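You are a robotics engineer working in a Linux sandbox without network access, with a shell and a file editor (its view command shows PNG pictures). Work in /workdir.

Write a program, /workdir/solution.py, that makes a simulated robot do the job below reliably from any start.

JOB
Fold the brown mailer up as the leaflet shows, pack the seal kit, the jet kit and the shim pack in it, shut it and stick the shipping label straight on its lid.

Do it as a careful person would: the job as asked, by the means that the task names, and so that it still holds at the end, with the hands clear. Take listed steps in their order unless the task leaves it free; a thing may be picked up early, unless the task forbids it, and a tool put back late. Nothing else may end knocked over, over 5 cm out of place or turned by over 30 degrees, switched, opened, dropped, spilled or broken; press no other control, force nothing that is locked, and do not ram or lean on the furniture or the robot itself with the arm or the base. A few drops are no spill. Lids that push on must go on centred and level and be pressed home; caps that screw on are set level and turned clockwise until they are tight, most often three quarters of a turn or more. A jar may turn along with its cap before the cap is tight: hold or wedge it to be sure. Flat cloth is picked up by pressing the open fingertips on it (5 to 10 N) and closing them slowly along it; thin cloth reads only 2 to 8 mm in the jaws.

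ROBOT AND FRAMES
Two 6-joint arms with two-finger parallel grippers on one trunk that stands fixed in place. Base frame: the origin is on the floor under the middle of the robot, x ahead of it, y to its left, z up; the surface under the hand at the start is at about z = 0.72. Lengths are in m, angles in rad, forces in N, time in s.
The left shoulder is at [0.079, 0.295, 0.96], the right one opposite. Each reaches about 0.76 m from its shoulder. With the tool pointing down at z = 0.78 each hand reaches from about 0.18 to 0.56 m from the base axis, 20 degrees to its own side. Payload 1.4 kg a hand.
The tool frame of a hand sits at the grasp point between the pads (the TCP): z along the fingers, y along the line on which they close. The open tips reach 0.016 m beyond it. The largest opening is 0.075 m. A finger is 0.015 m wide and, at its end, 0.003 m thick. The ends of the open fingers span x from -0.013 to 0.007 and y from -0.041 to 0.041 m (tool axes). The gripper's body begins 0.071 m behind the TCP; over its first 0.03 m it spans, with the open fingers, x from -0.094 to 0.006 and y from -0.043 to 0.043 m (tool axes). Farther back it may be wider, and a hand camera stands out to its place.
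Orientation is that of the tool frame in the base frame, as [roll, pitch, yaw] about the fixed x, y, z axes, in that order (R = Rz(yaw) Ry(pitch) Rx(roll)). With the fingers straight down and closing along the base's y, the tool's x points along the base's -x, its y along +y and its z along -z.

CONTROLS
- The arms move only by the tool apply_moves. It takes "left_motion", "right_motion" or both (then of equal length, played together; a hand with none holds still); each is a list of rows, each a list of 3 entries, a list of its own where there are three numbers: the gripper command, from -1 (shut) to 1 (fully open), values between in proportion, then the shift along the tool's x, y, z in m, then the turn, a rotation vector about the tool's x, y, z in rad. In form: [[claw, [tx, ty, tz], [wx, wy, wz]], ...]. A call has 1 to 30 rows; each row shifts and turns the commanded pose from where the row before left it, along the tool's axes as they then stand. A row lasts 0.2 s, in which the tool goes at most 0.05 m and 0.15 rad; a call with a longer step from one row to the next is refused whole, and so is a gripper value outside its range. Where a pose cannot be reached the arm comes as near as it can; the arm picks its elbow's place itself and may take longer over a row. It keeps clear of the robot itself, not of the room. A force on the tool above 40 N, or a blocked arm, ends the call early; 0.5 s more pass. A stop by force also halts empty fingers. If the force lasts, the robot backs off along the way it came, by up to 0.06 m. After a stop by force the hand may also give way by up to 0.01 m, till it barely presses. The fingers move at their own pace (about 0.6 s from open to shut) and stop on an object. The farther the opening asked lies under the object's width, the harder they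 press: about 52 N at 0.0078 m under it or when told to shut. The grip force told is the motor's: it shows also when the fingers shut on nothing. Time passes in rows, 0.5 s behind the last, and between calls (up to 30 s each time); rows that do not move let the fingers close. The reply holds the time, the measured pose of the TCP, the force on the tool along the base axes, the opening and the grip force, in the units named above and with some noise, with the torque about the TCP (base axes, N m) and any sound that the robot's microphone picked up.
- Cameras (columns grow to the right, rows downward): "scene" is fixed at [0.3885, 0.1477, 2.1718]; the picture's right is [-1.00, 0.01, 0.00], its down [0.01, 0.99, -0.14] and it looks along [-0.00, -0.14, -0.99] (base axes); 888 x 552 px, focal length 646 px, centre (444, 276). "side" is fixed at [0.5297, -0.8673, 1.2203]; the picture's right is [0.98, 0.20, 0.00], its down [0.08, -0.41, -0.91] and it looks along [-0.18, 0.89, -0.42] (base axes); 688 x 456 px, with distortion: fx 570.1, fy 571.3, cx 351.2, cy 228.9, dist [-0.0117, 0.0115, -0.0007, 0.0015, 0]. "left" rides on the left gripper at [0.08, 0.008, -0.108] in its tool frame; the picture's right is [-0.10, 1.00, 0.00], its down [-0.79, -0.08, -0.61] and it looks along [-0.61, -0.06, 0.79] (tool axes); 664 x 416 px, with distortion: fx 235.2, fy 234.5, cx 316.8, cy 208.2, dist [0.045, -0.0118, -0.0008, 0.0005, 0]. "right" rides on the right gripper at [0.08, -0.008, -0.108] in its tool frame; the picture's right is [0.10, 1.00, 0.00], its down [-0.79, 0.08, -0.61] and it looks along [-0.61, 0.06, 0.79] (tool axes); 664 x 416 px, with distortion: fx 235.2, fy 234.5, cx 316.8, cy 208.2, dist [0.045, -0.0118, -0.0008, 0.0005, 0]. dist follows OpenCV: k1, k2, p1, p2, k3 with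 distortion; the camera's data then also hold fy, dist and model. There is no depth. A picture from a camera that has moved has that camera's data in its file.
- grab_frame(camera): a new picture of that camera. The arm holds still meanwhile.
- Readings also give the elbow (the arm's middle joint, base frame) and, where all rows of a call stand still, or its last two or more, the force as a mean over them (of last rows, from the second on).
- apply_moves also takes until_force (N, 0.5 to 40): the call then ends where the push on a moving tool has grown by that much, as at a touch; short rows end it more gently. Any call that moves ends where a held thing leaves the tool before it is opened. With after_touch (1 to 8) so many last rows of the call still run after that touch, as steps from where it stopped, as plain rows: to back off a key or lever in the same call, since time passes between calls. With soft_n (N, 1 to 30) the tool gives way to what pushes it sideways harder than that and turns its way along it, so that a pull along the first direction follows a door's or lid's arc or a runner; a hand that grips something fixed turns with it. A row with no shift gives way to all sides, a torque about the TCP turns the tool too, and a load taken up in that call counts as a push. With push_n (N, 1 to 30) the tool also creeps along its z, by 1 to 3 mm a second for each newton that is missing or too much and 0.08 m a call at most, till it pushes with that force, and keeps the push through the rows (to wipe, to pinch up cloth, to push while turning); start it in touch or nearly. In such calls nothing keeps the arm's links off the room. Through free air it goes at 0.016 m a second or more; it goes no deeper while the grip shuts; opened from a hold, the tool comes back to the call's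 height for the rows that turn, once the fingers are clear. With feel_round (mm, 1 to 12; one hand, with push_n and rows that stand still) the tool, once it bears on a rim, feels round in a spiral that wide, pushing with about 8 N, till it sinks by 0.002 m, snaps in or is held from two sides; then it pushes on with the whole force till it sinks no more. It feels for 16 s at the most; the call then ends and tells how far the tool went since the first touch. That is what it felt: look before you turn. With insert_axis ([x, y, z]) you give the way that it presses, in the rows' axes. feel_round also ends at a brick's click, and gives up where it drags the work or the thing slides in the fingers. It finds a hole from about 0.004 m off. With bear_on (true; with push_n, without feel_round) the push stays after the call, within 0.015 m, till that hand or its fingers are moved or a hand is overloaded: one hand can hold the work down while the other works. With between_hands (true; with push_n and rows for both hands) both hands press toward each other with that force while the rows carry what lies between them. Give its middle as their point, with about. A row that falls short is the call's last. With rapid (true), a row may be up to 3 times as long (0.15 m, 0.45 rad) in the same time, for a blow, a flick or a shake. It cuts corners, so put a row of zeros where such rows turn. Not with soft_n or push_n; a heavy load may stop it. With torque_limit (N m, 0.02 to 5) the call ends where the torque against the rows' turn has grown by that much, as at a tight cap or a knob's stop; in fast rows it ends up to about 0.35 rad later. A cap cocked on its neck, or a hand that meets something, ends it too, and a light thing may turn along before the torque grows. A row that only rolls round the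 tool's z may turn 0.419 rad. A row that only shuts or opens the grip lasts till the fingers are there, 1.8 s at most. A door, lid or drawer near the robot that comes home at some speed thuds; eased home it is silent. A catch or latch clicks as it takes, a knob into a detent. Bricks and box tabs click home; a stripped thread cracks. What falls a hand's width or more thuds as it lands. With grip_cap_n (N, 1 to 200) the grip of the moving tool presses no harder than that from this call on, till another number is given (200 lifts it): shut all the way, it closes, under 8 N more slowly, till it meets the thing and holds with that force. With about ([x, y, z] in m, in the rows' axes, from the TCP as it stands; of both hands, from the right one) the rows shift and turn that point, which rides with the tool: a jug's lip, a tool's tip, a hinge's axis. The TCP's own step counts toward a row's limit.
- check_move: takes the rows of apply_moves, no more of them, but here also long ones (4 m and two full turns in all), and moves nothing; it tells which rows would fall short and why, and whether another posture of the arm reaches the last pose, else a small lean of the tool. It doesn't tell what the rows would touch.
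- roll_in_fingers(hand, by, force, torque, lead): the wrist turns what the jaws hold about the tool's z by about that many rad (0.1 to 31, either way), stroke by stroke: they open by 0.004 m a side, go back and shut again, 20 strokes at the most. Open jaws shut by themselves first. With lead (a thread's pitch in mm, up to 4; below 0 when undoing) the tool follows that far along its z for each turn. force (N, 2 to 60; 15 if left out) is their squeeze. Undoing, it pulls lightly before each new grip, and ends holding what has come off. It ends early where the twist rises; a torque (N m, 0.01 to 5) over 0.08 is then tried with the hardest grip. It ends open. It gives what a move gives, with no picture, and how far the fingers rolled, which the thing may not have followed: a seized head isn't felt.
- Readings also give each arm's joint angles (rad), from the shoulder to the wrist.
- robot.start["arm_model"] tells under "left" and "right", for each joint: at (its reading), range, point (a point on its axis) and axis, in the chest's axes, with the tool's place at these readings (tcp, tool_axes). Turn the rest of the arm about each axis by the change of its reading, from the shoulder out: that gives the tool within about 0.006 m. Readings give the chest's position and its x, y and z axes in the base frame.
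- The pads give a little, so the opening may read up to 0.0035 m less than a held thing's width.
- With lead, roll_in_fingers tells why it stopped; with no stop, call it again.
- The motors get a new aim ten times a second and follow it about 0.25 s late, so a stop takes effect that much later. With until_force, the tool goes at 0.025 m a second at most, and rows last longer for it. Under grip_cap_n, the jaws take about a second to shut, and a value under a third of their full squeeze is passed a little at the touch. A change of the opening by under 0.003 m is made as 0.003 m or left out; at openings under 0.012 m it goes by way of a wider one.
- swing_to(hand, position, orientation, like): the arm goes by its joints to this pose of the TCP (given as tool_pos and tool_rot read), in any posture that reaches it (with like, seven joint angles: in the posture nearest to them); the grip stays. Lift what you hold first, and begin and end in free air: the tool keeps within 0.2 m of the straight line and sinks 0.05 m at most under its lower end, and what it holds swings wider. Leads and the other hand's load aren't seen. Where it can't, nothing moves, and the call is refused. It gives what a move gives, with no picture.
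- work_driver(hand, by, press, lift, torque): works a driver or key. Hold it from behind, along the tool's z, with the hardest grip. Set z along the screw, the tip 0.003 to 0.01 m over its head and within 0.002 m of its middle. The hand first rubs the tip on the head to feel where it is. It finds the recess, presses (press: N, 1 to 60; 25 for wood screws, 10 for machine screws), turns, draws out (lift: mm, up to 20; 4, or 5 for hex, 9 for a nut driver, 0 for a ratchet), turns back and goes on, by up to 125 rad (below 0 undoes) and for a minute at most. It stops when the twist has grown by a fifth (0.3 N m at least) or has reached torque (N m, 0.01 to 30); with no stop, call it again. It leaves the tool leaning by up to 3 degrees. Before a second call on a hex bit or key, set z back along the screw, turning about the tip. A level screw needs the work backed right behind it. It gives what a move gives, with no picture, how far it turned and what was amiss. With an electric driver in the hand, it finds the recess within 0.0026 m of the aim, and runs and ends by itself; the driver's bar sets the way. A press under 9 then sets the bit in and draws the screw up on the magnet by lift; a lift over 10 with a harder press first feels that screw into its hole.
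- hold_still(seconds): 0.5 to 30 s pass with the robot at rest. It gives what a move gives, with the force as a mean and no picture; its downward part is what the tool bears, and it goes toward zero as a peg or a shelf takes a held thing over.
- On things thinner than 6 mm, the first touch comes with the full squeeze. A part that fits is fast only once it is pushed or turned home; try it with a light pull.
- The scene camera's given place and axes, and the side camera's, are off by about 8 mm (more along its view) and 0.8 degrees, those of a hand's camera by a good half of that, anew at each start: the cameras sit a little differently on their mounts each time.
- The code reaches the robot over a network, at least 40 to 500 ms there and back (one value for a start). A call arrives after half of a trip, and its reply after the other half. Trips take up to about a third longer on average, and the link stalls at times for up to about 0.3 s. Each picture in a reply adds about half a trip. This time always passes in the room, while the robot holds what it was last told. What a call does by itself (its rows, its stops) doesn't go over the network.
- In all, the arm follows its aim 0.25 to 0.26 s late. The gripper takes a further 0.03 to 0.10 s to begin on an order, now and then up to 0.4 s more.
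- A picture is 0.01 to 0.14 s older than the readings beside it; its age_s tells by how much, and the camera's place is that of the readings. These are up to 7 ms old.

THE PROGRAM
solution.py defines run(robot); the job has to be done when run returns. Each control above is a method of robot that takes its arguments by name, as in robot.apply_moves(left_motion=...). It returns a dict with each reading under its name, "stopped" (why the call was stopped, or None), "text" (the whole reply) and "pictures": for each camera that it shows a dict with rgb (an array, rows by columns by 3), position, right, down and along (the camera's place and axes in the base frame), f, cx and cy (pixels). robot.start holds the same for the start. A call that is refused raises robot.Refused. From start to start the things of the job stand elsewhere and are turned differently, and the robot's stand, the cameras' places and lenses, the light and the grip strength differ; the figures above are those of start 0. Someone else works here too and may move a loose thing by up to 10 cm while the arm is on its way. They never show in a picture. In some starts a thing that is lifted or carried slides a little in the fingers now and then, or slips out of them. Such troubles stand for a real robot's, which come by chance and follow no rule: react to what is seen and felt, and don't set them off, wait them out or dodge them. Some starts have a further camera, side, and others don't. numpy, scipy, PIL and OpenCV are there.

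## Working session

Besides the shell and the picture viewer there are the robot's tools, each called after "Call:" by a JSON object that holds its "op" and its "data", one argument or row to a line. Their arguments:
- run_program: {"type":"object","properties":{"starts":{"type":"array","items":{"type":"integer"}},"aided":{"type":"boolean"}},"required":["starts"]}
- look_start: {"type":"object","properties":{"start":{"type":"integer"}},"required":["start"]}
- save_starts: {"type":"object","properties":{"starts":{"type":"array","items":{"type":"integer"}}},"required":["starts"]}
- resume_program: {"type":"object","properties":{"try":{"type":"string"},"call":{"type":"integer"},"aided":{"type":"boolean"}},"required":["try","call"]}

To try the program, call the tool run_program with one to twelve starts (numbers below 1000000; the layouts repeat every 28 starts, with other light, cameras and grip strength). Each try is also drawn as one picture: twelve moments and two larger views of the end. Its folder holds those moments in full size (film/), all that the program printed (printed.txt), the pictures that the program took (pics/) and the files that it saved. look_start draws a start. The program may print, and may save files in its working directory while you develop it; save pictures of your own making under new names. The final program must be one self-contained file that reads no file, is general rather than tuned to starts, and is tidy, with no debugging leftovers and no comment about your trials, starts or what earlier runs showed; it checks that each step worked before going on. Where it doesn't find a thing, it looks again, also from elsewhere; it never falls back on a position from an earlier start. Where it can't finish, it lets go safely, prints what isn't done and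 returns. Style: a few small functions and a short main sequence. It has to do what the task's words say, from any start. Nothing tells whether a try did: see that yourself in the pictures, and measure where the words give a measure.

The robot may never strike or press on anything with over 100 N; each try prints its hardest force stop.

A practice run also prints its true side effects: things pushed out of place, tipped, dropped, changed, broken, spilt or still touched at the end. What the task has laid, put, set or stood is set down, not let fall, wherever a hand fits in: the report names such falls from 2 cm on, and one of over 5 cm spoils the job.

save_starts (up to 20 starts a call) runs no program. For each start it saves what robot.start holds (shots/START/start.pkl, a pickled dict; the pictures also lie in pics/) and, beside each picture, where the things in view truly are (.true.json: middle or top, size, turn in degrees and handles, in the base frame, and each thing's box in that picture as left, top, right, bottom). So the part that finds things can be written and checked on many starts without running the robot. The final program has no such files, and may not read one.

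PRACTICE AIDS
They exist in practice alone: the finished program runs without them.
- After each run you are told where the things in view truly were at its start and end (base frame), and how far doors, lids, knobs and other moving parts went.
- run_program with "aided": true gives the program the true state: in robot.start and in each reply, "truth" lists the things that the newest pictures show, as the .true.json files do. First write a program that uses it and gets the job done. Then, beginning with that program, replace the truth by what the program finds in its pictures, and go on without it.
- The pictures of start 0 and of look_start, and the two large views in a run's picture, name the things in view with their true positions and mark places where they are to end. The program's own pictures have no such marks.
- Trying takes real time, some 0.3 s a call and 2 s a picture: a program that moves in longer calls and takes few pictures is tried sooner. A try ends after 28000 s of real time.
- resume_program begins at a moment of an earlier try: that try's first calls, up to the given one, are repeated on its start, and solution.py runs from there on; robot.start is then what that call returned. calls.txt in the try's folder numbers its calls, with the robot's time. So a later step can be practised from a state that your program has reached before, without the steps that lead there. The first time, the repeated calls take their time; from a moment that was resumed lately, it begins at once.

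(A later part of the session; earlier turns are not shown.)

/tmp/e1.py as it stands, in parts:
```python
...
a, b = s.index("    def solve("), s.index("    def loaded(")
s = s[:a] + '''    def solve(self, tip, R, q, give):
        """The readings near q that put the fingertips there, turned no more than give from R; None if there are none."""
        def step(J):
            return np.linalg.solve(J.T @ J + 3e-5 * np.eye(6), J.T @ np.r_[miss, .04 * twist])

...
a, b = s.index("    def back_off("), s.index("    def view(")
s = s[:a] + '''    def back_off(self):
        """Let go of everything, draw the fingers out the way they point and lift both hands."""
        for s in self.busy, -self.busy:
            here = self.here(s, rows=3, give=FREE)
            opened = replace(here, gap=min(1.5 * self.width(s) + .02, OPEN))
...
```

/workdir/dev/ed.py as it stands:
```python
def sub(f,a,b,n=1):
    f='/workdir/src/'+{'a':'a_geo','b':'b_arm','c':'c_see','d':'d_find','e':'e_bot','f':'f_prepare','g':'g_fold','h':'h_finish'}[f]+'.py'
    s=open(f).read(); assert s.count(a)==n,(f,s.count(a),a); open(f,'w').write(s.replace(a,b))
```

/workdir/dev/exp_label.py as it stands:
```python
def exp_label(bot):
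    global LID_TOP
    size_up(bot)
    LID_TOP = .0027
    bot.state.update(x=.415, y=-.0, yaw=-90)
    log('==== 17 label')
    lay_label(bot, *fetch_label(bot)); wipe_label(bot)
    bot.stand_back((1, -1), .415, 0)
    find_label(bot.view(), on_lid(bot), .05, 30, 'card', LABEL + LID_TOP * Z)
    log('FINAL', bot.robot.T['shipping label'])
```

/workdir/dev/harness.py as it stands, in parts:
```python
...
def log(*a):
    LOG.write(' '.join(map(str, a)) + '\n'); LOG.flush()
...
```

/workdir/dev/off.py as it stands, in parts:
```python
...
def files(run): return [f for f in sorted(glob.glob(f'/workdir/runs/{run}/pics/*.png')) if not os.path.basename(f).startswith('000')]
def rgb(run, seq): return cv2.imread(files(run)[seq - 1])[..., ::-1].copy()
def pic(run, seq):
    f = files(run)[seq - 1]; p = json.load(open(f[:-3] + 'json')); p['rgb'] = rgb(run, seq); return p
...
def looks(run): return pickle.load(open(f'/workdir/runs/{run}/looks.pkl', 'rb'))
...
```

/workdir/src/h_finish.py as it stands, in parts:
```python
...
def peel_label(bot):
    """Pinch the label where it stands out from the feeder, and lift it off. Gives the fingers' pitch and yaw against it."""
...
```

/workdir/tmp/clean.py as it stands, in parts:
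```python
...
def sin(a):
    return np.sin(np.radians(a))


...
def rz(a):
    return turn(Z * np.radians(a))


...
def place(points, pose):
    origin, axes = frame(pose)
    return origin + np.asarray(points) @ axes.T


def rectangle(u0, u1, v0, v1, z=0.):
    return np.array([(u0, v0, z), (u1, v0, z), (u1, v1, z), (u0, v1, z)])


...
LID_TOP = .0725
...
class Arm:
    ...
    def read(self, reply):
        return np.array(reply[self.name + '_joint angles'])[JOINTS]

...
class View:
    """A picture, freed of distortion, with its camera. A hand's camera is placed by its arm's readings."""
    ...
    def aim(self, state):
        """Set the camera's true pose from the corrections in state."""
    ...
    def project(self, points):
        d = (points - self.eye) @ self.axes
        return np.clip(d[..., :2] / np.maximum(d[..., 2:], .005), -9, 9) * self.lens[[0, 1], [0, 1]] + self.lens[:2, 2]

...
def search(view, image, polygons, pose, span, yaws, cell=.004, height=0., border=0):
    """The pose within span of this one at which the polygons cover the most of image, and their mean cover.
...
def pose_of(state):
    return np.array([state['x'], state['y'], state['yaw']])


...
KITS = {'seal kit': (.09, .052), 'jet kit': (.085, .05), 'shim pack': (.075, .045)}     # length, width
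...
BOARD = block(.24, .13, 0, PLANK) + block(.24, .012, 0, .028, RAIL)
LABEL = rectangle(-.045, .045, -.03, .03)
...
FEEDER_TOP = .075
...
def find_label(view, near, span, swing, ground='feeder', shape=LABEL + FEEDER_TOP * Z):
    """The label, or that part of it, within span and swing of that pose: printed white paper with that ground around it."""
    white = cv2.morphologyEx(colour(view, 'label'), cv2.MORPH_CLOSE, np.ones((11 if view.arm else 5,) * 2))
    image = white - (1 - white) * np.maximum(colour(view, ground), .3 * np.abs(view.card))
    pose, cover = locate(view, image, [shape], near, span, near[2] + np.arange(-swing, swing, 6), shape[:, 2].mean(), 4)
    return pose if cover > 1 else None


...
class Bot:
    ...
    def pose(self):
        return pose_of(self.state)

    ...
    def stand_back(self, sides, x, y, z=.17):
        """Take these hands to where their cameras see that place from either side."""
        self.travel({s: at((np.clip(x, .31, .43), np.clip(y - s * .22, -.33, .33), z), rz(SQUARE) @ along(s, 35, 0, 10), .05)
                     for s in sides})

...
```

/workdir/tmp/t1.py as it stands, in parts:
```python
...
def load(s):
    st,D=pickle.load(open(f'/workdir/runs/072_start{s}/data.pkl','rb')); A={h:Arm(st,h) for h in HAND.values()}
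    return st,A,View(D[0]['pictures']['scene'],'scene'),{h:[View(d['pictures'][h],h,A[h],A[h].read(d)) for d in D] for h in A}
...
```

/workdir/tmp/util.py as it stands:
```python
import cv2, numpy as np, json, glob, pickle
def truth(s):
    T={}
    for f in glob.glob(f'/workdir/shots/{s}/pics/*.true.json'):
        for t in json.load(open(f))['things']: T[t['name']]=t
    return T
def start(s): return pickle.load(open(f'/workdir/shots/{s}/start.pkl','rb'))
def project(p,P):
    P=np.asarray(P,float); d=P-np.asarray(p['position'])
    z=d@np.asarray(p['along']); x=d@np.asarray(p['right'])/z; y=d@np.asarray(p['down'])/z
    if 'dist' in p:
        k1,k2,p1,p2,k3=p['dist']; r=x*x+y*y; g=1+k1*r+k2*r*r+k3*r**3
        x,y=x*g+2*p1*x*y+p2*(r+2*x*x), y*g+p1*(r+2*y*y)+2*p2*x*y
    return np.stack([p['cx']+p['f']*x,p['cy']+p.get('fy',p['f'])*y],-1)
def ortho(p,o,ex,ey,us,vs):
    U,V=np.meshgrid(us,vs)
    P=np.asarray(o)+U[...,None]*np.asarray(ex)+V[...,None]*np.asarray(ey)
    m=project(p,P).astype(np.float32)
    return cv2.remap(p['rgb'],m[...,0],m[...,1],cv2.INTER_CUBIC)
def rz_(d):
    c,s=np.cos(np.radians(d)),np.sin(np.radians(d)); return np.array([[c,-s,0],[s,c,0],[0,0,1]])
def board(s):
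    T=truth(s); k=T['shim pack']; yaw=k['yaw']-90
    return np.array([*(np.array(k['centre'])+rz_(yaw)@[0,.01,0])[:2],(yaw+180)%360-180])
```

```bash
cd /workdir; for s in 8 3 19 20 23 26; do echo "--- $s"; sed -n '/==== 17/,$p' runs/094_start$s/log.txt | grep -vE "back_off|TRUTH|FINAL" | sed 's/ M[-0-9,/]*//; s/ [a-z_]*\/\([a-z_]*:\)/ \1/' | cut -c1-230 | head -$([ $s = 8 -o $s = 3 ] && echo 16 || echo 9); done
```

```text
--- 8
==== 17 label
21 32s peel_label:1535 R 399,10,167 e3,-2,2 F-1,-2,-0 w30 LAB 409,43,75 y25.0 T0 z74,76
    find_label right pic14 457,-402/26
25 42s peel_label:1543 R 423,-4,162 e-1,-1,-3 F-0,1,-3 w0 LAB 415,24,143 y23.0 T31 z119,167
26 45s fetch_label:1562 R 20,-32,93 e0,1,0 F4,-2,2 w0 LAB 23,-0,66 y-1.0 T43 z34,98
27 47s fetch_label:1564 R 18,-32,74 e-2,1,2 F0,-0,0 w0 LAB 21,-0,47 y-1.0 T43 z15,79
    find_label scene pic15 None
29 51s lay_label:1585 R 21,-29,19 e1,4,12 F2,0,3 w0 LAB 26,11,13 y-1.0 T3 z3,22
31 60s lay_label:1586 L 20,2,4 e0,2,2 F1,5,12 w0 LAB 26,10,12 y-1.0 T2 z3,22
32 63s lay_label:1589 R 20,-51,13 e-0,4,4 F-1,1,-2 w10 LAB 26,8,5 y-1.0 T0 z3,7
33 65s lay_label:1590 R 91,-72,39 e1,-2,1 F-3,1,-3 w10 LAB 26,8,5 y-1.0 T0 z3,6
34 68s lay_label:1591 R 90,-40,64 e0,0,1 F-2,2,-0 w0 LAB 26,8,5 y-1.0 T0 z3,6
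35 70s lay_label:1592 L 21,-1,23 e1,-1,0 F1,3,-2 w0 LAB 26,8,4 y-1.0 T0 z3,5
36 73s wipe_label:1596 L -62,-1,3 e-2,-1,-0 F-1,-4,16 w0 LAB 26,8,4 y-1.0 T0 z3,5
37 78s wipe_label:1597 R 25,-40,61 e5,1,-2 F1,-1,-2 w0 LAB 26,3,4 y-3.0 T0 z3,5
38 80s wipe_label:1599 L -130,-3,79 e0,-3,-4 F0,-1,-1 w0 LAB 26,3,4 y-3.0 T0 z3,5
--- 3
==== 17 label
21 30s peel_label:1535 R 320,23,167 e0,-2,2 F0,-1,1 w30 LAB 330,56,75 y-5.0 T0 z74,76
    find_label right pic14 472,-319/-4
25 39s peel_label:1543 R 314,5,164 e-1,-2,-1 F1,1,-3 w0 LAB 329,35,146 y-4.0 T30 z124,168
26 41s fetch_label:1562 R 21,-36,93 e1,-3,-0 F5,-2,1 w0 LAB 31,-5,67 y0.0 T44 z36,97
27 43s fetch_label:1564 R 19,-35,73 e-1,-2,1 F0,-0,1 w0 LAB 30,-4,47 y0.0 T43 z17,77
    find_label scene pic15 None
29 46s lay_label:1585 R 18,-31,16 e-2,2,9 F3,-2,5 w0 LAB 29,9,12 y-1.0 T0 z3,20
31 56s lay_label:1586 L 19,3,4 e-1,3,2 F-1,-1,15 w0 LAB 29,9,12 y-1.0 T0 z3,20
32 59s lay_label:1589 R 21,-51,11 e1,4,2 F1,1,-1 w10 LAB 29,6,3 y-1.0 T0 z3,4
33 61s lay_label:1590 R 88,-71,37 e-2,-1,-1 F-2,1,-1 w10 LAB 29,6,3 y-1.0 T0 z3,4
34 63s lay_label:1591 R 91,-40,63 e1,-0,0 F0,-2,-0 w0 LAB 29,6,3 y-1.0 T0 z3,4
35 65s lay_label:1592 L 20,-2,19 e-0,-2,-3 F1,2,-1 w0 LAB 29,6,3 y-1.0 T0 z3,4
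36 68s wipe_label:1596 L -65,-2,0 e-5,-2,-2 F1,2,19 w0 LAB 29,6,3 y-1.0 T0 z3,4
37 73s wipe_label:1597 R 22,-43,60 e2,-2,-2 F0,-0,-2 w0 LAB 30,-54,3 y7.0 T0 z3,4
38 75s wipe_label:1599 L -129,-2,79 e1,-2,-4 F-1,7,-1 w0 LAB 30,-54,3 y7.0 T0 z3,4
--- 19
==== 17 label
19 26s peel_label:1535 R 398,9,166 e-2,-2,1 F-2,-1,0 w30 LAB 406,55,75 y24.0 T0 z74,76
    find_label right pic13 454,-409/24
23 35s peel_label:1543 R 428,-8,160 e-1,-2,-5 F-0,-0,-3 w0 LAB 413,35,142 y22.0 T31 z118,167
24 !! fetch_label:1562  right hand out of reach, approached as far as the arm can: row 11 (row 11: the arm would meet the other arm; short by 0.009 m and 0.017 rad)
   raise a move fell short fetch_label:1562
26 UPSET fetch_label:1562 a move fell short
==== FAILED 0 Upset('a move fell short')
--- 20
==== 17 label
19 26s peel_label:1535 R 432,53,167 e-2,-1,2 F-1,-2,-1 w30 LAB 444,84,75 y18.0 T0 z74,76
    find_label right pic13 501,-444/17
23 35s peel_label:1543 R 457,39,164 e-2,1,-1 F1,0,-4 w0 LAB 449,67,145 y16.0 T30 z121,169
24 !! fetch_label:1562  right hand out of reach, approached as far as the arm can: row 13 (row 13: the arm would meet the other arm; short by 0.032 m and 0.017 rad)
   raise a move fell short fetch_label:1562
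26 UPSET fetch_label:1562 a move fell short
==== FAILED 0 Upset('a move fell short')
--- 23
==== 17 label
19 25s peel_label:1535 R 482,-33,165 e-0,-1,-0 F-1,-2,-0 w30 LAB 502,-8,75 y20.0 T0 z74,76
    find_label right pic13 411,-498/20
23 34s peel_label:1543 R 515,-52,165 e-0,-1,-0 F-1,1,-3 w0 LAB 505,-25,147 y21.0 T29 z121,173
24 !! fetch_label:1562  right hand out of reach, approached as far as the arm can: row 14 (row 14: the arm would meet the other arm; short by 0.006 m and 0.0 rad)
   raise a move fell short fetch_label:1562
26 UPSET fetch_label:1562 a move fell short
==== FAILED 0 Upset('a move fell short')
--- 26
==== 17 label
19 26s peel_label:1535 R 454,15,166 e-2,-1,1 F-1,-1,-0 w30 LAB 471,63,75 y22.0 T0 z74,76
    find_label right pic13 461,-467/22
23 35s peel_label:1543 R 485,-1,162 e-0,-1,-3 F-1,2,-3 w0 LAB 478,44,142 y19.0 T31 z116,168
24 !! fetch_label:1562  right hand out of reach, approached as far as the arm can: row 13 (row 13: the arm would meet the other arm; short by 0.033 m and 0.017 rad)
   raise a move fell short fetch_label:1562
26 UPSET fetch_label:1562 a move fell short
==== FAILED 0 Upset('a move fell short')
```

```bash
cd /workdir/dev; python - <<'E'
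import off
from off import *
import re
_l=off.locate; C=[]
def loc(*a,**k):
    r=_l(*a,**k); C.append(r); return r
off.locate=loc
ims=[]
for s in (8,3):
    run=f'094_start{s}'
    ck=pickle.load(open(sorted(glob.glob(f'/workdir/runs/{run}/ck_*'))[-1],'rb')); st=ck[0]['state']
    v=View(pic(run,15),'scene').aim(st); t=np.array([.415,-.02,0])
    fe=rectangle(.012,.024,-.03,.03,.0277)
    find_label(v,t,.03,24,'card',fe); print(C[-1])
    c=v.project(np.array([.415,-.02,.75])).astype(int); k=4
    im=cv2.resize(rgb(run,15)[c[1]-50:c[1]+50,c[0]-50:c[0]+50],None,fx=k,fy=k,interpolation=cv2.INTER_CUBIC)
    for p,col in ((t,(0,0,255)),(C[-1][0],(255,0,0))):
        cv2.polylines(im,[((v.project(place(fe,p))-c+50.5)*k).astype(np.int32)],True,col,1)
    ims.append(im)
cv2.imwrite('/workdir/tmp/o.png',np.hstack(ims)[...,::-1])
E
```

```text
(array([  0.451,  -0.048, -11.   ]), np.float32(0.7966321))
(array([ 0.44,  0.  , 11.  ]), np.float32(0.7966321))
```

View /workdir/tmp/o.png

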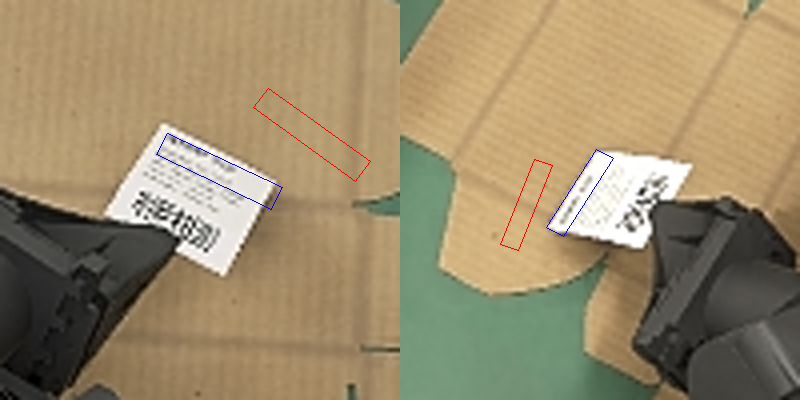

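```bash
cd /workdir/dev; cat > /tmp/x.py <<'E'
from ed import sub
sub('d', "ground='feeder', shape=LABEL + FEEDER_TOP * Z):", "ground='feeder', shape=LABEL + FEEDER_TOP * Z, border=4):")
sub('d', "shape[:, 2].mean(), 4)", "shape[:, 2].mean(), border)")
sub('h', "24, 'card', free_end)", "24, 'card', free_end, 2)")
sub('h', "free_end = rectangle(.012, .024, -.03, .03)", "free_end = rectangle(.008, .024, -.03, .03)")
sub('h', "    peeled, yaw = peel_label(bot)\n", "    bot.stand_back([-1], *bot.pose[:2])\n    peeled, yaw = peel_label(bot)\n")
E
PYTHONPATH=. python /tmp/x.py; python - <<'E'
import off
from off import *
import re
_l=off.locate; C=[]
def loc(*a,**k):
    r=_l(*a,**k); C.append(r); return r
off.locate=loc
for s,yaw in ((8,-22),(3,0)):
    run=f'094_start{s}'
    ck=pickle.load(open(sorted(glob.glob(f'/workdir/runs/{run}/ck_*'))[-1],'rb')); st=ck[0]['state']
    v=View(pic(run,15),'scene').aim(st); t=np.array([.415,-.02,0])
    for y in (0,yaw):
        fe=rectangle(.008,.024,-.03,.03,.0277); fe[:,2]-=fe[:,1]*sin(y)*.73
        find_label(v,t,.03,24,'card',fe,2); print(s,y,C[-1])
for s in (1,6,8,11,14,15,17,20):
    run=f'093_start{s}'; L=open(f'/workdir/runs/{run}/log.txt').read()
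    n=int(re.findall(r'find_label scene pic(\d+)',L)[-2]); st=[l for l in looks(run) if 'stick_label' in l['where']][0]['state']
    v=View(pic(run,n),'scene').aim(st); t=np.array([*place((.02,0,0),pose_of(st))[:2],st['yaw']+90])
    find_label(v,t,.03,24,'card',rectangle(.008,.024,-.03,.03,LID_TOP+.005),2); p=C[-1][0]; print(s,f' end {C[-1][1]:.2f} {(rz(-t[2])@(p-t)*[1000,1000,1]).round()}')
E
cd ..; dev/lg 093_start9 9 9 | cut -c1-170 | head -30
```

```text
8 0 (array([ 0.418, -0.015, -2.   ]), np.float32(1.0319347))
8 -22 (array([ 0.417, -0.015,  0.   ]), np.float32(0.9983823))
3 0 (array([ 0.415, -0.023,  2.   ]), np.float32(0.94359434))
3 0 (array([ 0.415, -0.023,  2.   ]), np.float32(0.94359434))
1  end 1.04 [11.  3.  2.]
6  end 1.05 [12.  1.  2.]
8  end 1.04 [16.  2. -6.]
11  end 0.99 [6. 0. 1.]
14  end 1.04 [12. -2.  0.]
15  end 1.07 [9. 1. 1.]
17  end 1.03 [ 5. -0.  0.]
20  end 1.03 [14. -3. -4.]
==== 9 roll the left side call 223 sim 539 real 1388
227 546s take_ear:1059 R 100,65,57 e1,-0,2 F-1,0,0 w2 M-5,-7,2/-1 rbe=90
228 549s act:1254 R 99,26,43 e1,-3,-1 F-1,1,4 w2 M-5,-6,2/-1 B=80
   LOOK#21 pic78 385,-40/-88.2 moved 2,-2/-0.8 err 8,-6/-0.2 B 83>80(80)
232 558s roll_side:1209 L -196,-14,33 e4,1,8 F-0,2,-4 w0 R 96,22,41 e-1,-4,-1 F1,-0,4 w2 M-5,-11,2/1 low=11 lwt=8 liw=45
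233 562s roll_side:1218 L -117,3,99 e6,-5,3 F-2,-2,1 w30 R 95,23,42 e-2,-4,-1 F3,-1,5 w2 M-5,-12,3/2/T1 low=87 rbe=92 lwt=5 liw=34
234 564s roll_side:1218 L -109,2,79 e-5,-6,-3 F0,1,2 w60 R 94,21,41 e-3,-5,-1 F3,0,4 w2 M-4,-13,1/2 low=90 lbe=91 lwt=26 liw=64
235 565s roll_side:1218 L -100,1,51 e-9,-7,-4 F0,-0,4 w66 R 88,21,40 e-9,-4,-1 F1,0,4 w2 M-11,-14,1/3 low=82 lbe=88 liw=100
236 566s roll_side:1218 L -107,8,33 e-15,0,1 F1,0,1 w50 R 94,21,40 e-3,-2,-1 F0,-2,6 w2 M-13,-11,2/0 low=88 rbe=88 lfe=89 lwt=28 rfe=87 liw=120
237 568s roll_side:1218 L -107,7,26 e-9,-1,5 F-4,-1,3 w20 R 96,21,39 e-1,-3,-1 F1,-0,4 w2 M-11,-9,2/-1 low=90 lbe=90 lwt=41 liw=128
238 !! roll_side:1220 stopped in row 2 (left hand): the held thing left the tool; the commanded pose is now the  
240 UPSET roll_side:1220 stopped in row 2 (left hand): the held t M-10,-8,2/-1 lwt=44 liw=126
   LOOK#22 pic81 380,-42/-88.2 moved -5,-2/0.1 err -0,-7/-0.2 low 90>50(51) lwt 85>38(25) liw 95>59(72) B 90>36(86?)
250 596s fold_left_side:1262 R 165,18,116 e0,-2,-4 F0,0,-3 w0 M-7,-10,1/0
   LOOK#23 pic84 377,-43/-88.2 moved -3,-1/-0.0 err 7,-8/-0.2 low 50>50(50) lwt 38>39(25) liw 59>61(72) B 36>38(86?)
==== FAILED 9 GiveUp('the left side has sprung open')
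TRUTH B=86 F=88 low=50 lbe=88 row=-0 rbe=90 LID=-1 lfe=89 lwt=25 rfe=90 rwt=0 riw=19 liw=72 rw=0 lw=0
```

```bash
cd /workdir/dev; cat > /tmp/x.py <<'E'
from ed import sub
sub('d', "FEEDER_TOP * Z, border=4):", "FEEDER_TOP * Z, border=4, least=1):")
sub('d', "return pose if cover > 1 else None", "return pose if cover > least else None")
sub('h', "'card', free_end, 2)", "'card', free_end, 2, .6)")
E
PYTHONPATH=. python /tmp/x.py; cat > rol <<'E'
#!/usr/bin/env python3
"""dev/rol RUN step: the roll, call by call: slide v of the mailer, top/inner"""
import sys,glob,re
for f in sorted(glob.glob(f'/workdir/runs/{sys.argv[1]}_start*/log.txt'),key=lambda f:int(re.search(r'start(\d+)',f)[1])):
    t=open(f).read(); k=sys.argv[2]
    if f'==== {k} ' not in t: continue
    cur={}; o=[]; m0=None; on=False; s='l' if k=='9' else 'r'
    for l in t.split('\n'):
        if l.startswith('==== '):
            if on: break
            on=l.startswith(f'==== {k} ')
        if not re.match(r'\d+ (\d+s|UPSET)',l): continue
        cur.update(re.findall(r' (\w+)=(-?\d+)',l)); m=re.search(r' M(-?\d+),(-?\d+),-?\d+/(-?\d+)',l)
        if on and m and ('roll_side' in l or 'latch' in l):
            m=[int(x) for x in m.groups()]; m0=m0 or m
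            if 'latch' in l: last=re.search(r' t([\d.]+) B([\d.]+)',l); last=last and last.groups(); continue
            o.append(f"{m[1]-m0[1]:+d}:{cur.get(s+'wt')}/{cur.get(s+'iw')}"+('!' if 'UPSET' in l else ''))
    print(re.search(r'start(\d+)',f)[1],' '.join(o[2:]),'F',cur.get('F'),'end t,B',locals().get('last')); last=None
E
chmod +x rol; ./rol 093 9; ./rol 093 10; ./lat 093 | cut -c1-200 | head -24
```

```text
1 -1:35/53 -3:49/79 -2:60/99 +0:60/112 +7:60/119 F 88 end t,B ('81.4', '84.5')
3 +0:39/50 -2:55/73 -1:67/98 +3:64/108 +10:64/114 F 88 end t,B ('88.8', '84.4')
6 +1:27/61 -2:36/91 -1:43/116 +1:43/126 +6:58/121 F 88 end t,B ('89.3', '84.0')
8 +0:30/66 -1:30/95 +1:39/112 +2:45/126 +6:58/122 F 88 end t,B ('86.7', '83.9')
9 -2:26/64 -3:26/100 +0:28/120 +2:41/128 +3:44/126! F 88 end t,B None
11 +1:29/66 +0:26/99 +2:31/126 +5:48/124 +8:58/122 F 91 end t,B ('87.7', '83.3')
14 +0:32/60 -3:41/88 -4:55/109 -1:55/119 +5:59/119 F 90 end t,B ('91.5', '84.8')
15 +0:44/52 -3:60/75 -2:69/95 -1:69/105 +5:69/111 F 91 end t,B ('93.6', '83.1')
16 +0:31/62 -1:37/91 -1:50/116 +0:50/121 +7:58/121 F 88 end t,B ('83.6', '84.2')
17 -2:12/78 -3:9/111 -3:11/140 +1:41/127 +6:58/122 F 87 end t,B ('81.6', '84.9')
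20 +0:31/63 -5:39/93 -5:50/116 -2:50/122 +4:58/122 F 89 end t,B ('83.3', '83.8')
1 +1:32/61 +1:39/89 +1:52/117 +1:52/121 +4:58/121 F 88 end t,B ('84.7', '89.5')
3 +0:31/61 +0:43/88 +0:56/119 +0:53/119 +3:58/121 F 88 end t,B ('85.1', '89.7')
6 +1:34/62 +1:42/90 +1:55/117 +1:55/120 +4:58/121 F 88 end t,B ('82.1', '88.3')
8 +1:29/68 +1:27/98 +1:34/130 +3:41/128 +6:57/122 F 88 end t,B ('82.3', '86.8')
11 +1:31/61 +1:41/88 +1:52/114 +2:49/121 +5:58/121 F 91 end t,B ('80.4', '86.5')
14 +0:34/64 +0:34/95 +0:43/120 +1:43/126 +6:58/122 F 90 end t,B ('90.0', '86.3')
15 +0:46/48 +0:60/74 +0:75/97 +0:71/102 +2:68/112 F 91 end t,B ('89.3', '86.2')
16 +0:33/63 +0:38/90 +0:52/117 +1:52/121 +4:58/121 F 88 end t,B ('84.9', '89.0')
17 +0:29/66 +0:29/95 +0:33/131 +0:40/128 +4:58/122 F 88 end t,B ('88.3', '89.6')
20 +1:26/61 +1:40/90 +1:49/117 +1:49/123 +2:58/121 F 89 end t,B ('84.5', '86.3')
1 L B84 F88 4N,w9,60/119 18N,w16,64/112 20N,w12,68/112 21N,w11,70/110 20N,w11,70/110 20N,w13,69/110 23N,w12,69/110 22N,w11,70/110 25N,w10,70/110 25N,w12,69/110 CLICKCLICK 25N,w11,80/100 21N,w15,82/98 
1 R B90 F88 2N,w9,58/121 19N,w15,70/107 21N,w12,70/109 STOP 19N,w10,78/102 CLICKCLICK 21N,w10,82/98 21N,w14,86/94 -2N,w30,85/94
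11 L B83 F88 5N,w11,58/122 21N,w13,60/119 23N,w13,62/119 24N,w12,68/112 25N,w11,68/112 25N,w13,68/110 27N,w12,68/110 26N,w12,68/110 27N,w11,68/110 STOP 26N,w13,68/110 STOP CLICKCLICK 27N,w10,82/99 22N
11 R B86 F91 4N,w10,58/121 20N,w15,70/107 21N,w13,70/107 STOP CLICKCLICK 22N,w11,81/100 23N,w14,82/98 -2N,w30,80/98
14 L B85 F88 3N,w10,59/119 16N,w15,70/108 19N,w13,70/108 21N,w11,70/110 23N,w11,70/110 22N,w14,70/108 24N,w12,70/110 24N,w11,70/110 26N,w10,70/111 25N,w14,70/108 27N,w12,70/110 25N,w11,70/110 28N,w10,
14 R B86 F90 5N,w9,58/122 20N,w15,61/116 23N,w12,64/116 23N,w12,67/113 25N,w11,70/110 25N,w13,70/110 26N,w12,70/110 26N,w11,77/103 CLICKCLICK 25N,w10,84/96 22N,w15,91/90 -2N,w30,91/90
15 L B83 F88 6N,w11,69/111 24N,w15,69/108 26N,w13,72/108 CLICKCLICK 26N,w12,85/95 26N,w15,95/86 -3N,w30,95/86
15 R B86 F91 4N,w10,68/112 19N,w15,70/106 22N,w13,70/108 24N,w11,70/110 23N,w10,75/105 CLICKCLICK 24N,w13,88/93 21N,w15,90/90 -2N,w30,90/90
16 L B84 F88 4N,w10,58/121 18N,w15,65/112 23N,w12,67/113 24N,w11,69/111 24N,w10,69/111 25N,w14,69/108 28N,w12,69/110 27N,w11,69/110 26N,w10,72/108 26N,w12,69/110 27N,w11,69/110 28N,w10,72/108 CLICKCLI
16 R B89 F88 4N,w10,58/121 16N,w15,70/107 CLICKCLICK 19N,w12,82/97 21N,w15,87/94 -1N,w30,85/94
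17 L B85 F87 3N,w10,58/122 16N,w15,58/119 18N,w10,61/119 22N,w12,69/110 20N,w10,69/111 20N,w11,69/111 STOP 20N,w11,67/111 STOP 21N,w10,67/113 21N,w10,72/108 CLICKCLICK 21N,w12,82/99 18N,w15,82/99 -2N,
17 R B90 F88 3N,w10,58/122 19N,w15,70/108 22N,w12,70/110 CLICKCLICK 20N,w10,81/99 22N,w15,90/90 -2N,w30,88/90
20 L B84 F87 3N,w10,58/122 19N,w15,66/111 22N,w11,68/111 STOP 24N,w9,66/113 23N,w10,69/110 23N,w14,69/110 24N,w12,69/110 CLICKCLICK 23N,w10,80/100 21N,w15,84/96 -3N,w30,84/96
20 R B86 F89 1N,w9,58/121 20N,w15,69/107 STOP 24N,w12,69/110 25N,w11,69/110 25N,w10,76/104 CLICKCLICK 23N,w13,84/96 24N,w16,85/95 -1N,w30,85/95
3 L B84 F88 5N,w10,64/114 19N,w15,69/107 STOP 20N,w11,77/104 CLICKCLICK 21N,w11,86/95 24N,w15,89/91 -1N,w30,89/91
3 R B90 F88 3N,w9,58/121 20N,w15,70/107 23N,w12,70/110 STOP 21N,w11,76/105 CLICKCLICK 22N,w10,81/99 21N,w14,86/94 -2N,w30,86/94
6 L B84 F88 5N,w10,58/121 19N,w15,55/121 25N,w10,59/121 STOP 23N,w9,64/115 25N,w10,70/110 23N,w13,70/110 26N,w12,70/110 STOP 24N,w10,74/106 CLICKCLICK 25N,w10,83/97 22N,w15,90/90 -2N,w30,90/90
6 R B88 F88 5N,w11,58/121 20N,w15,70/107 CLICKCLICK 20N,w12,80/99 23N,w15,83/96 -0N,w30,83/96
8 L B84 F88 6N,w10,58/122 20N,w16,56/122 STOP 22N,w12,69/110 STOP 21N,w9,65/114 21N,w9,69/111 21N,w13,69/111 STOP 20N,w10,69/111 22N,w10,74/106 CLICKCLICK 23N,w10,82/98 19N,w14,88/93 -4N,w30,88/93
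8 R B87 F88 5N,w10,57/122 20N,w15,70/105 23N,w11,69/110 STOP CLICKCLICK 23N,w10,80/100 25N,w14,84/96 -2N,w30,82/96
```

```bash
cd /workdir; python - <<'E'
import re,glob
for s in (1,6,8,11,14,15,16,17,20,3):
    t=open(f'runs/093_start{s}/log.txt').read()
    for k in ('lwt','rwt'):
        o=[]; st=0
        for l in t.split('\n'):
            m=re.match(r'==== (\d+)',l)
            if m: st=int(m[1])
            m=re.search(rf' {k}=(-?\d+)',l)
            if m and st>=(9 if k=='lwt' else 10):
                w=l.split()[2].split('/')[-1].split(':')[0] if not l.startswith('TRUTH') else 'END'
                o.append((st,w,m[1]))
        i=max(j for j,x in enumerate(o) if 'latch' in x[1])
        print(s,k,' '.join(f'{a}{b[:9]}={c}' for a,b,c in o[i:]))
E
```

```text
1 lwt 9latch_sid=82 10leave_wal=79 11leave_wal=77 18END=77
1 rwt 10latch_sid=85 18END=85
6 lwt 9latch_sid=90 10take_wall=89 10leave_wal=86 11leave_wal=84 18END=84
6 rwt 10latch_sid=83 18END=82
8 lwt 9latch_sid=88 10carry_box=86 10leave_wal=84 11leave_wal=81 18END=81
8 rwt 10latch_sid=82 18END=82
11 lwt 9latch_sid=88 10leave_wal=86 11leave_wal=83 17END=83
11 rwt 10latch_sid=80 17END=80
14 lwt 9latch_sid=92 10carry_box=90 11take_wall=89 11leave_wal=87 18END=87
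14 rwt 10latch_sid=91 18END=90
15 lwt 9latch_sid=95 10take_wall=93 10leave_wal=91 11leave_wal=88 18END=88
15 rwt 10latch_sid=90 18END=89
16 lwt 9latch_sid=84 10carry_box=82 10leave_wal=80 11leave_wal=76 18END=76
16 rwt 10latch_sid=85 18END=85
17 lwt 9latch_sid=82 10carry_box=79 10leave_wal=78 11leave_wal=74 18END=74
17 rwt 10latch_sid=88 18END=88
20 lwt 9latch_sid=84 10leave_wal=82 11leave_wal=79 18END=79
20 rwt 10latch_sid=85 18END=84
3 lwt 9latch_sid=89 10carry_box=88 11take_wall=86 11leave_wal=84 17END=84
3 rwt 10latch_sid=86 17END=85
```

```bash
cd /workdir; grep -E "SURVEY|find_board|CAL" runs/093_start12/log.txt | cut -c1-260 | head -6; cd dev; python - <<'E'
from off import *
import re
run='093_start12'; L=open(f'/workdir/runs/{run}/log.txt').read()
n=int(re.findall(r'find_board left pic(\d+)',L)[0])
ck=pickle.load(open(sorted(glob.glob(f'/workdir/runs/{run}/ck_*'))[-1],'rb')); st=ck[0]['state']; T=ck[5]
print(T['parts order board'])
f=files(run)[n-1]; print(f)
p=pic(run,n); print([k for k in p])
im=p['rgb'].copy()
v=View(p,'scene').aim({})
im=np.clip(v.rgb,0,255).astype(np.uint8).copy()
for pose,col in (((.563,.197,-162),(255,0,255)),((.579,.204,-162),(0,255,255))):
    for poly in BOARD: cv2.polylines(im,[v.project(place(poly,pose)).astype(np.int32)],True,col,1)
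cv2.imwrite('/workdir/tmp/o.png',im[...,::-1])
E
```

```text
   SURVEY pic12 label 612,-499/33 err -2,-2/-1 z0.075 T0 board 563,197/-162 err 3,-4/-0 z0.014 T0
   CAL scene [7.1, -5.4, -3.1, -0.0, -0.2, -0.7, 0.0, 0.0, 0.0, 0.0, 0.0, 0.0, 0.0, 0.0, 0.0] right [0.7, -1.7, 0.7, 0.1, 0.1, 0.1, 0.2, -1.4, 0.7, -1.3, 0.4, -1.0, -4.6, 1.0, 3.6] left [-2.3, 2.9, -0.2, 0.4, 0.2, -0.0, 0.0, -1.6, 0.4, -2.3, -1.4, 0.6, 8.0, 0.
    find_board left pic13 579,204/-162
   SURVEY pic14 board 563,197/-162 err 3,-4/-0 z0.014 T0
    find_board left pic15 580,205/-162
   SURVEY pic16 board 563,197/-162 err 3,-4/-0 z0.014 T0
{'name': 'parts order board', 'centre': [0.56, 0.201, 0.734], 'size': [0.24, 0.13, 0.028], 'yaw': -162.0, 'tilt': 0, 'foot_top_z': [0.72, 0.748], 'n': 18}
/workdir/runs/093_start12/pics/025_left.png
['position', 'right', 'down', 'along', 'f', 'cx', 'cy', 'fy', 'dist', 'model', 'age_s', 'rgb']
```

View /workdir/tmp/o.png

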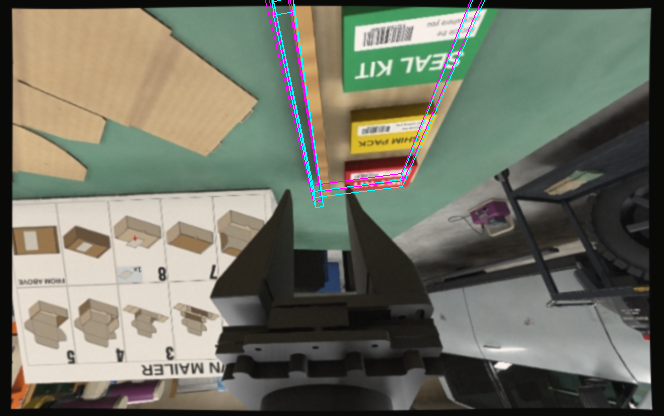

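```bash
cd /workdir; grep -l "not where it was" runs/*/log.txt | tr '\n' ' '; echo; cd dev; python - <<'E'
from off import *
import re
for f in sorted(glob.glob('/workdir/runs/0[789]*/looks.pkl')):
    run=f.split('/')[-2]; s=int(run.split('start')[1])
    if s>47: continue
    try: Ls=pickle.load(open(f,'rb'))
    except Exception: continue
    t=open(f[:-9]+'log.txt').read()
    if '==== 0' not in t: continue
    T0=util.truth(s); T=Ls[0]['truth']; o=[]
    d=np.array(T['brown mailer']['centre'][:2])-T0['brown mailer']['centre'][:2]
    if np.linalg.norm(d)>.01: o.append(f'mailer {(d*1000).round()}')
    # kits relative to each other over the run, before packing
    def rel(T):
        k=[np.array(T[n]['centre'][:2]) for n in KITS if n in T]
        return np.array([np.linalg.norm(k[i]-k[j]) for i,j in((0,1),(0,2),(1,2))]) if len(k)==3 else None
    m=re.search(r'SURVEY pic\d+ seal kit (-?\d+),(-?\d+)/.*?jet kit (-?\d+),(-?\d+)/.*?shim pack (-?\d+),(-?\d+)/',t)
    if m:
        k=np.array(m.groups(),float).reshape(3,2)/1000; r=np.array([np.linalg.norm(k[i]-k[j]) for i,j in((0,1),(0,2),(1,2))])
        if np.abs(r-[.16,.08,.08]).max()>.008: o.append(f'kits {r.round(3)}')
    # jumps of the mailer between two successive log lines while no hand is near
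    prev=None
    for l in t.split('\n'):
        if 'LOOK' in l: prev=None
        m=re.match(r'\d+ \d+s (\S+).* M(-?\d+),(-?\d+),',l)
        if m:
            p=np.array(m.groups()[1:],float)
            if prev is not None and np.linalg.norm(p-prev)>30 and not re.search('drag|carry|act:|overfold|fold_right',m[1]): o.append(f'jump {l[:60]} {p-prev}')
            prev=p
    if o: print(run,*o[:3],sep=' | ')
E
```

```text
runs/081_start10/log.txt runs/093_start12/log.txt runs/093_start14/log.txt 
073_start13 | jump 5 8s size_up/calibrate:696 R 163,-53,109 e1,-1,-1 F0,-4,-0 w [41.  5.]
073_start18 | jump 5 10s size_up/calibrate:696 R 79,-103,111 e-0,-0,1 F1,-1,1 w [-121. -107.]
073_start24 | jump 5 8s size_up/calibrate:696 R 150,21,110 e2,-2,-0 F2,-1,0 w75 [-15. -49.]
073_start3 | jump 5 8s size_up/calibrate:696 R 125,75,112 e1,1,2 F1,0,1 w75 L  [-109.   80.]
074_start13 | jump 5 8s size_up/calibrate:696 R 163,-55,109 e1,-3,-1 F0,-1,-1 w [41.  5.]
074_start18 | jump 5 10s size_up/calibrate:696 R 78,-105,110 e-1,-1,0 F0,-1,1 w [-121. -107.]
074_start24 | jump 5 8s size_up/calibrate:696 R 151,20,109 e3,-3,-1 F2,-1,0 w75 [-15. -49.]
074_start3 | jump 5 8s size_up/calibrate:696 R 124,75,112 e0,1,2 F1,0,1 w75 L  [-109.   80.]
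075_start13 | jump 5 8s size_up/calibrate:719 R 162,-55,109 e1,-2,-1 F0,-2,-0 w [41.  5.]
075_start18 | jump 5 10s size_up/calibrate:719 R 79,-103,112 e0,0,2 F1,-0,1 w75 [-121. -107.]
075_start23 | jump 5 8s size_up/calibrate:719 R 80,70,112 e-1,0,2 F0,1,0 w75 L  [-124.   19.] | jump 34 51s bring_mailer/back_off:637 R 21,84,28 e-4,-2,-10 F3,-3 [ 21. -30.] | jump 278 553s fold_front_wall/back_off:637 R 34,-67,84 e4,4,-4 F- [ 6. 90.]
075_start24 | jump 5 8s size_up/calibrate:719 R 150,21,110 e2,-3,-0 F2,-1,0 w75 [-15. -49.]
075_start3 | jump 5 8s size_up/calibrate:719 R 124,74,111 e0,0,1 F1,0,0 w75 L  [-109.   80.]
077_start13 | jump 5 8s size_up/calibrate:736 R 163,-53,109 e1,-1,-1 F0,-1,-0 w [41.  5.] | jump 323 706s fold_wing/look:667 R 204,12,177 e-16,5,7 F-0,1,0 w5 [166. -25.]
077_start18 | jump 5 10s size_up/calibrate:736 R 79,-105,110 e0,-1,0 F1,-1,1 w7 [-121. -107.] | jump 182 422s fold_front_wall/back_off:640 R 38,-79,83 e3,0,-5 F0 [ 7. 92.]
077_start24 | jump 5 8s size_up/calibrate:736 R 150,21,110 e2,-2,-0 F1,-0,0 w75 [-15. -49.]
077_start3 | jump 5 8s size_up/calibrate:736 R 124,74,111 e0,0,1 F1,0,0 w75 L  [-109.   80.]
079_start13 | jump 5 8s size_up/calibrate:752 R 164,-55,109 e2,-2,-1 F2,-1,0 w7 [41.  5.]
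079_start18 | jump 5 10s size_up/calibrate:752 R 79,-104,110 e-0,-1,0 F-0,-1,1  [-121. -107.]
079_start23 | jump 5 8s size_up/calibrate:752 R 81,69,112 e-0,-0,2 F0,-0,1 w75  [-124.   19.] | jump 170 328s act/straddle:946 R 28,-54,12 e-12,26,8 F-1,1,-0 w75 [-8. 37.]
079_start24 | jump 5 8s size_up/calibrate:752 R 150,21,110 e2,-3,-0 F1,-1,0 w75 [-15. -49.]
079_start25 | jump 142 286s act/straddle:946 L -29,-53,12 e11,31,9 F-0,-2,1 w75 [11. 42.]
079_start3 | jump 5 8s size_up/calibrate:752 R 124,75,111 e0,2,1 F1,0,0 w75 L  [-109.   80.]
081_start13 | jump 5 8s size_up/calibrate:763 R 162,-54,109 e1,-1,-1 F2,-1,0 w7 [41.  5.]
081_start18 | jump 5 10s size_up/calibrate:763 R 79,-104,112 e-0,-0,2 F0,-0,1 w [-121. -107.]
081_start2 | jump 5 8s size_up/calibrate:763 R 49,-75,111 e0,-1,1 F1,-1,1 w75  [-149.  -82.]
081_start23 | jump 5 8s size_up/calibrate:763 R 80,69,111 e-1,-1,1 F3,-1,0 w75  [-124.   19.]
081_start24 | jump 5 8s size_up/calibrate:763 R 150,22,109 e2,-1,-1 F1,-1,0 w75 [-15. -49.]
081_start4 | jump 5 8s size_up/calibrate:763 R 33,-27,111 e-0,-0,1 F0,0,0 w75  [-190.  -66.]
081_start8 | jump 5 9s size_up/calibrate:763 R 150,-31,110 e1,-1,-0 F1,-0,-0 w [-57.  27.]
083_start0 | jump 5 8s size_up/calibrate:783 R 138,-1,111 e2,1,1 F-0,-2,0 w75  [-99.  43.]
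083_start10 | jump 5 8s size_up/calibrate:783 R 155,-29,110 e1,-1,-0 F0,-1,1 w7 [-19.  56.]
083_start13 | jump 5 8s size_up/calibrate:783 R 163,-54,109 e1,-2,-1 F2,-1,0 w7 [41.  5.]
083_start18 | jump 5 10s size_up/calibrate:783 R 79,-104,111 e-0,-0,1 F0,-0,1 w [-121. -107.] | jump 152 360s act/straddle:985 R 31,-65,12 e-9,19,8 F3,-3,5 w75 M [-7. 31.]
083_start19 | jump 5 8s size_up/calibrate:783 R 55,84,112 e0,1,2 F1,0,2 w75 L - [-180.   86.]
083_start2 | jump 5 8s size_up/calibrate:783 R 50,-75,111 e1,0,1 F1,-1,1 w75 L [-149.  -82.]
083_start23 | jump 5 8s size_up/calibrate:783 R 81,69,112 e-0,-0,2 F0,-0,1 w75  [-124.   19.] | jump 177 333s act/straddle:985 R 33,-55,12 e-7,28,8 F-5,1,1 w75 M [-8. 40.]
083_start24 | jump 5 8s size_up/calibrate:783 R 150,21,109 e2,-3,-1 F-0,0,0 w75 [-15. -49.]
083_start25 | jump 155 307s act/straddle:985 L -28,-51,12 e12,28,8 F0,-0,1 w75  [ 9. 39.]
083_start4 | jump 5 8s size_up/calibrate:783 R 33,-27,112 e0,-0,2 F0,-1,1 w75  [-190.  -66.]
083_start7 | jump 5 10s size_up/calibrate:783 R 166,-56,110 e-0,-2,0 F0,-0,0 w [ 47. -32.]
093_start1 | jump 5 8s size_up/calibrate:784 R 185,-20,110 e1,-1,-0 F1,-1,1 w7 [ 56. -14.]
093_start11 | jump 5 8s size_up/calibrate:784 R 98,-31,111 e-1,-1,1 F0,-0,1 w75 [-129.  -74.]
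093_start14 | jump 5 9s size_up/calibrate:784 R 60,-6,112 e-0,0,2 F-0,-1,1 w75  [-172.  -61.]
093_start15 | jump 5 10s size_up/calibrate:784 R 141,-54,111 e1,-0,1 F0,0,0 w75 [-62.  -7.]
093_start16 | jump 5 8s size_up/calibrate:784 R 24,38,111 e-0,0,1 F1,0,0 w75 L  [-208.   40.] | jump 174 319s act/straddle:986 R 35,-64,12 e-5,19,9 F1,-3,3 w75 M [-5. 31.]
093_start17 | kits [0.175 0.08  0.096] | jump 5 8s size_up/calibrate:784 R 169,48,111 e1,-0,1 F1,-1,0 w75  [-76.  89.]
093_start20 | jump 5 8s size_up/calibrate:784 R 98,30,110 e-1,-0,0 F1,-1,1 w75  [-130.   25.]
093_start3 | jump 5 8s size_up/calibrate:784 R 125,74,110 e1,1,0 F1,-0,0 w75 L [-109.   80.]
093_start6 | jump 5 8s size_up/calibrate:784 R 143,-46,111 e0,0,1 F0,0,1 w75 L [-69. -32.] | jump 151 295s act/straddle:986 L -27,-49,12 e13,35,9 F-0,-1,0 w75 [11. 45.]
093_start8 | jump 5 9s size_up/calibrate:784 R 149,-29,111 e0,1,1 F1,0,0 w75 L [-57.  27.]
093_start9 | jump 5 10s size_up/calibrate:784 R 90,0,111 e0,0,1 F1,-0,1 w75 L  [-140.  -25.] | jump 120 266s act/straddle:986 L -97,96,6 e14,6,2 F3,5,-1 w70 M23 [30. -3.]
```

```bash
cd /workdir; grep -B3 -A3 "not where it was" runs/081_start10/log.txt | grep -E "SURVEY|find_|raise|====" | cut -c1-200 | head -8; for s in 14 6; do echo "--- $s"; dev/sm 093_start$s | grep -E "====|raise|UPSET|force|SURVEY|find_[kb]" | grep -v "held thing" | cut -c1-190 | awk '/====/{h=$0; next} {if(h){print h; h=""}; print}' | head -32; done
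```

```text
    find_board left pic16 302,126/-9
   raise the board is not where it was bring_board/slide_board:848
    find_board left pic18 423,71/-31
   raise the board is not where it was bring_board/slide_board:848
    find_board left pic20 422,71/-30
   raise the board is not where it was bring_board/slide_board:848
--- 14
==== 0 find the things call 0 sim 0 real 0
   SURVEY pic12 label 521,-447/-22 err -19,2/0 z0.075 T0 board 579,189/109 err -19,0/0 z0.014 T0
==== 1 slide the board out of the way call 17 sim 26 real 53
    find_board left pic13 583,183/109
   SURVEY pic14 board 470,348/168 err -19,0/1 z0.014 T0
==== 2 lay the blank square call 32 sim 55 real 118
56 !! bring_mailer/drag:944 stopped in row 3 (right hand): the force on the tool passed its limit at 40 N (the reading 
58 UPSET bring_mailer/drag:944 stopped in row 3 (right hand): the force M8,24,2/1
==== 12 pack the kits call 305 sim 740 real 2135
   SURVEY pic90 seal kit 395,376/78 err -18,1/1 z0.020 T0 jet kit 550,340/77 err -20,0/0 z0.020 T0 shim pack 473,358/77 err -19,1/0 z0.020 T0
    find_kit left pic91 395,376/78
   raise a move fell short act/stow_kit:1369
321 UPSET act/stow_kit:1369 a move fell short M2,18,1/0
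   raise a move fell short act/back_off:688
324 UPSET act/back_off:688 a move fell short M2,18,1/0
   raise a move fell short act/back_off:690
327 UPSET act/back_off:690 a move fell short M2,18,1/0
   raise a move fell short act/survey:807
332 UPSET act/survey:807 a move fell short M2,18,1/0
    find_kit left pic95 None
   raise the seal kit is not where it was act/fetch_kit:1352
   SURVEY pic96 seal kit 407,-63/-3 err -19,0/-1 z0.011 T0 jet kit 550,340/77 err -20,0/0 z0.020 T0 shim pack 473,358/77 err -19,1/0 z0.020 T0
    find_kit left pic100 552,339/77
   SURVEY pic101 seal kit 403,-62/-2 err -23,1/0 z0.011 T0 jet kit 412,49/-1 err -20,1/1 z0.011 T0 shim pack 473,358/78 err -19,1/1 z0.020 T0
    find_kit left pic105 474,359/78
   SURVEY pic106 seal kit 409,-63/-3 err -17,1/-1 z0.011 T0 jet kit 412,50/-2 err -21,1/0 z0.011 T0 shim pack 406,-6/0 err -21,-0/2 z0.011 T0
==== 18 put the board back call 461 sim 1093 real 3012
   SURVEY pic131 board 470,348/167 err -19,0/0 z0.014 T0
    find_board left pic132 471,349/167
   SURVEY pic133 board 578,186/109 err -20,1/0 z0.014 T0
--- 6
==== 0 find the things call 0 sim 0 real 0
   SURVEY pic12 label 491,-309/-12 err -14,1/1 z0.075 T0 board 496,391/-147
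==== 1 slide the board out of the way call 17 sim 21 real 48
    find_board left pic13 503,395/-147
   SURVEY pic14 board 428,450/-178 err -9,-1/-1 z0.014 T0
==== 6 fold the front wall call 137 sim 274 real 700
153 !! act/straddle:996 stopped in row 9 (left hand): the force on the tool passed its limit at 40 N (the readings 
155 UPSET act/straddle:996 stopped in row 9 (left hand): the force  M12,61,1/2 F=14
==== 12 pack the kits call 306 sim 647 real 1886
   SURVEY pic96 seal kit 349,456/-87 err -8,-1/0 z0.020 T0 jet kit 508,464/-87 err -9,-2/0 z0.020 T0 shim pack 428,460/-87 err -9,-1/0 z0.020 T0
    find_kit left pic97 348,456/-88
   SURVEY pic98 seal kit 408,-55/0 err -13,0/0 z0.011 T0 jet kit 508,464/-87 err -9,-2/0 z0.020 T0 shim pack 428,460/-87 err -9,-1/0 z0.020 T0
    find_kit left pic102 508,463/-87
   SURVEY pic103 seal kit 407,-53/0 err -13,0/0 z0.011 T0 jet kit 408,58/0 err -13,-0/0 z0.011 T0 shim pack 428,460/-87 err -9,-1/0 z0.020 T0
    find_kit left pic107 428,460/-88
   SURVEY pic108 seal kit 407,-52/-1 err -13,1/-1 z0.011 T0 jet kit 408,59/0 err -13,0/0 z0.011 T0 shim pack 405,5/-1 err -12,1/-1 z0.011 T0
==== 18 put the board back call 432 sim 928 real 2670
   SURVEY pic133 board 428,450/-178 err -9,-1/-1 z0.014 T0
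    find_board left pic134 429,450/-178
   SURVEY pic135 board 498,396/-146 err -9,-2/-1 z0.014 T0
```

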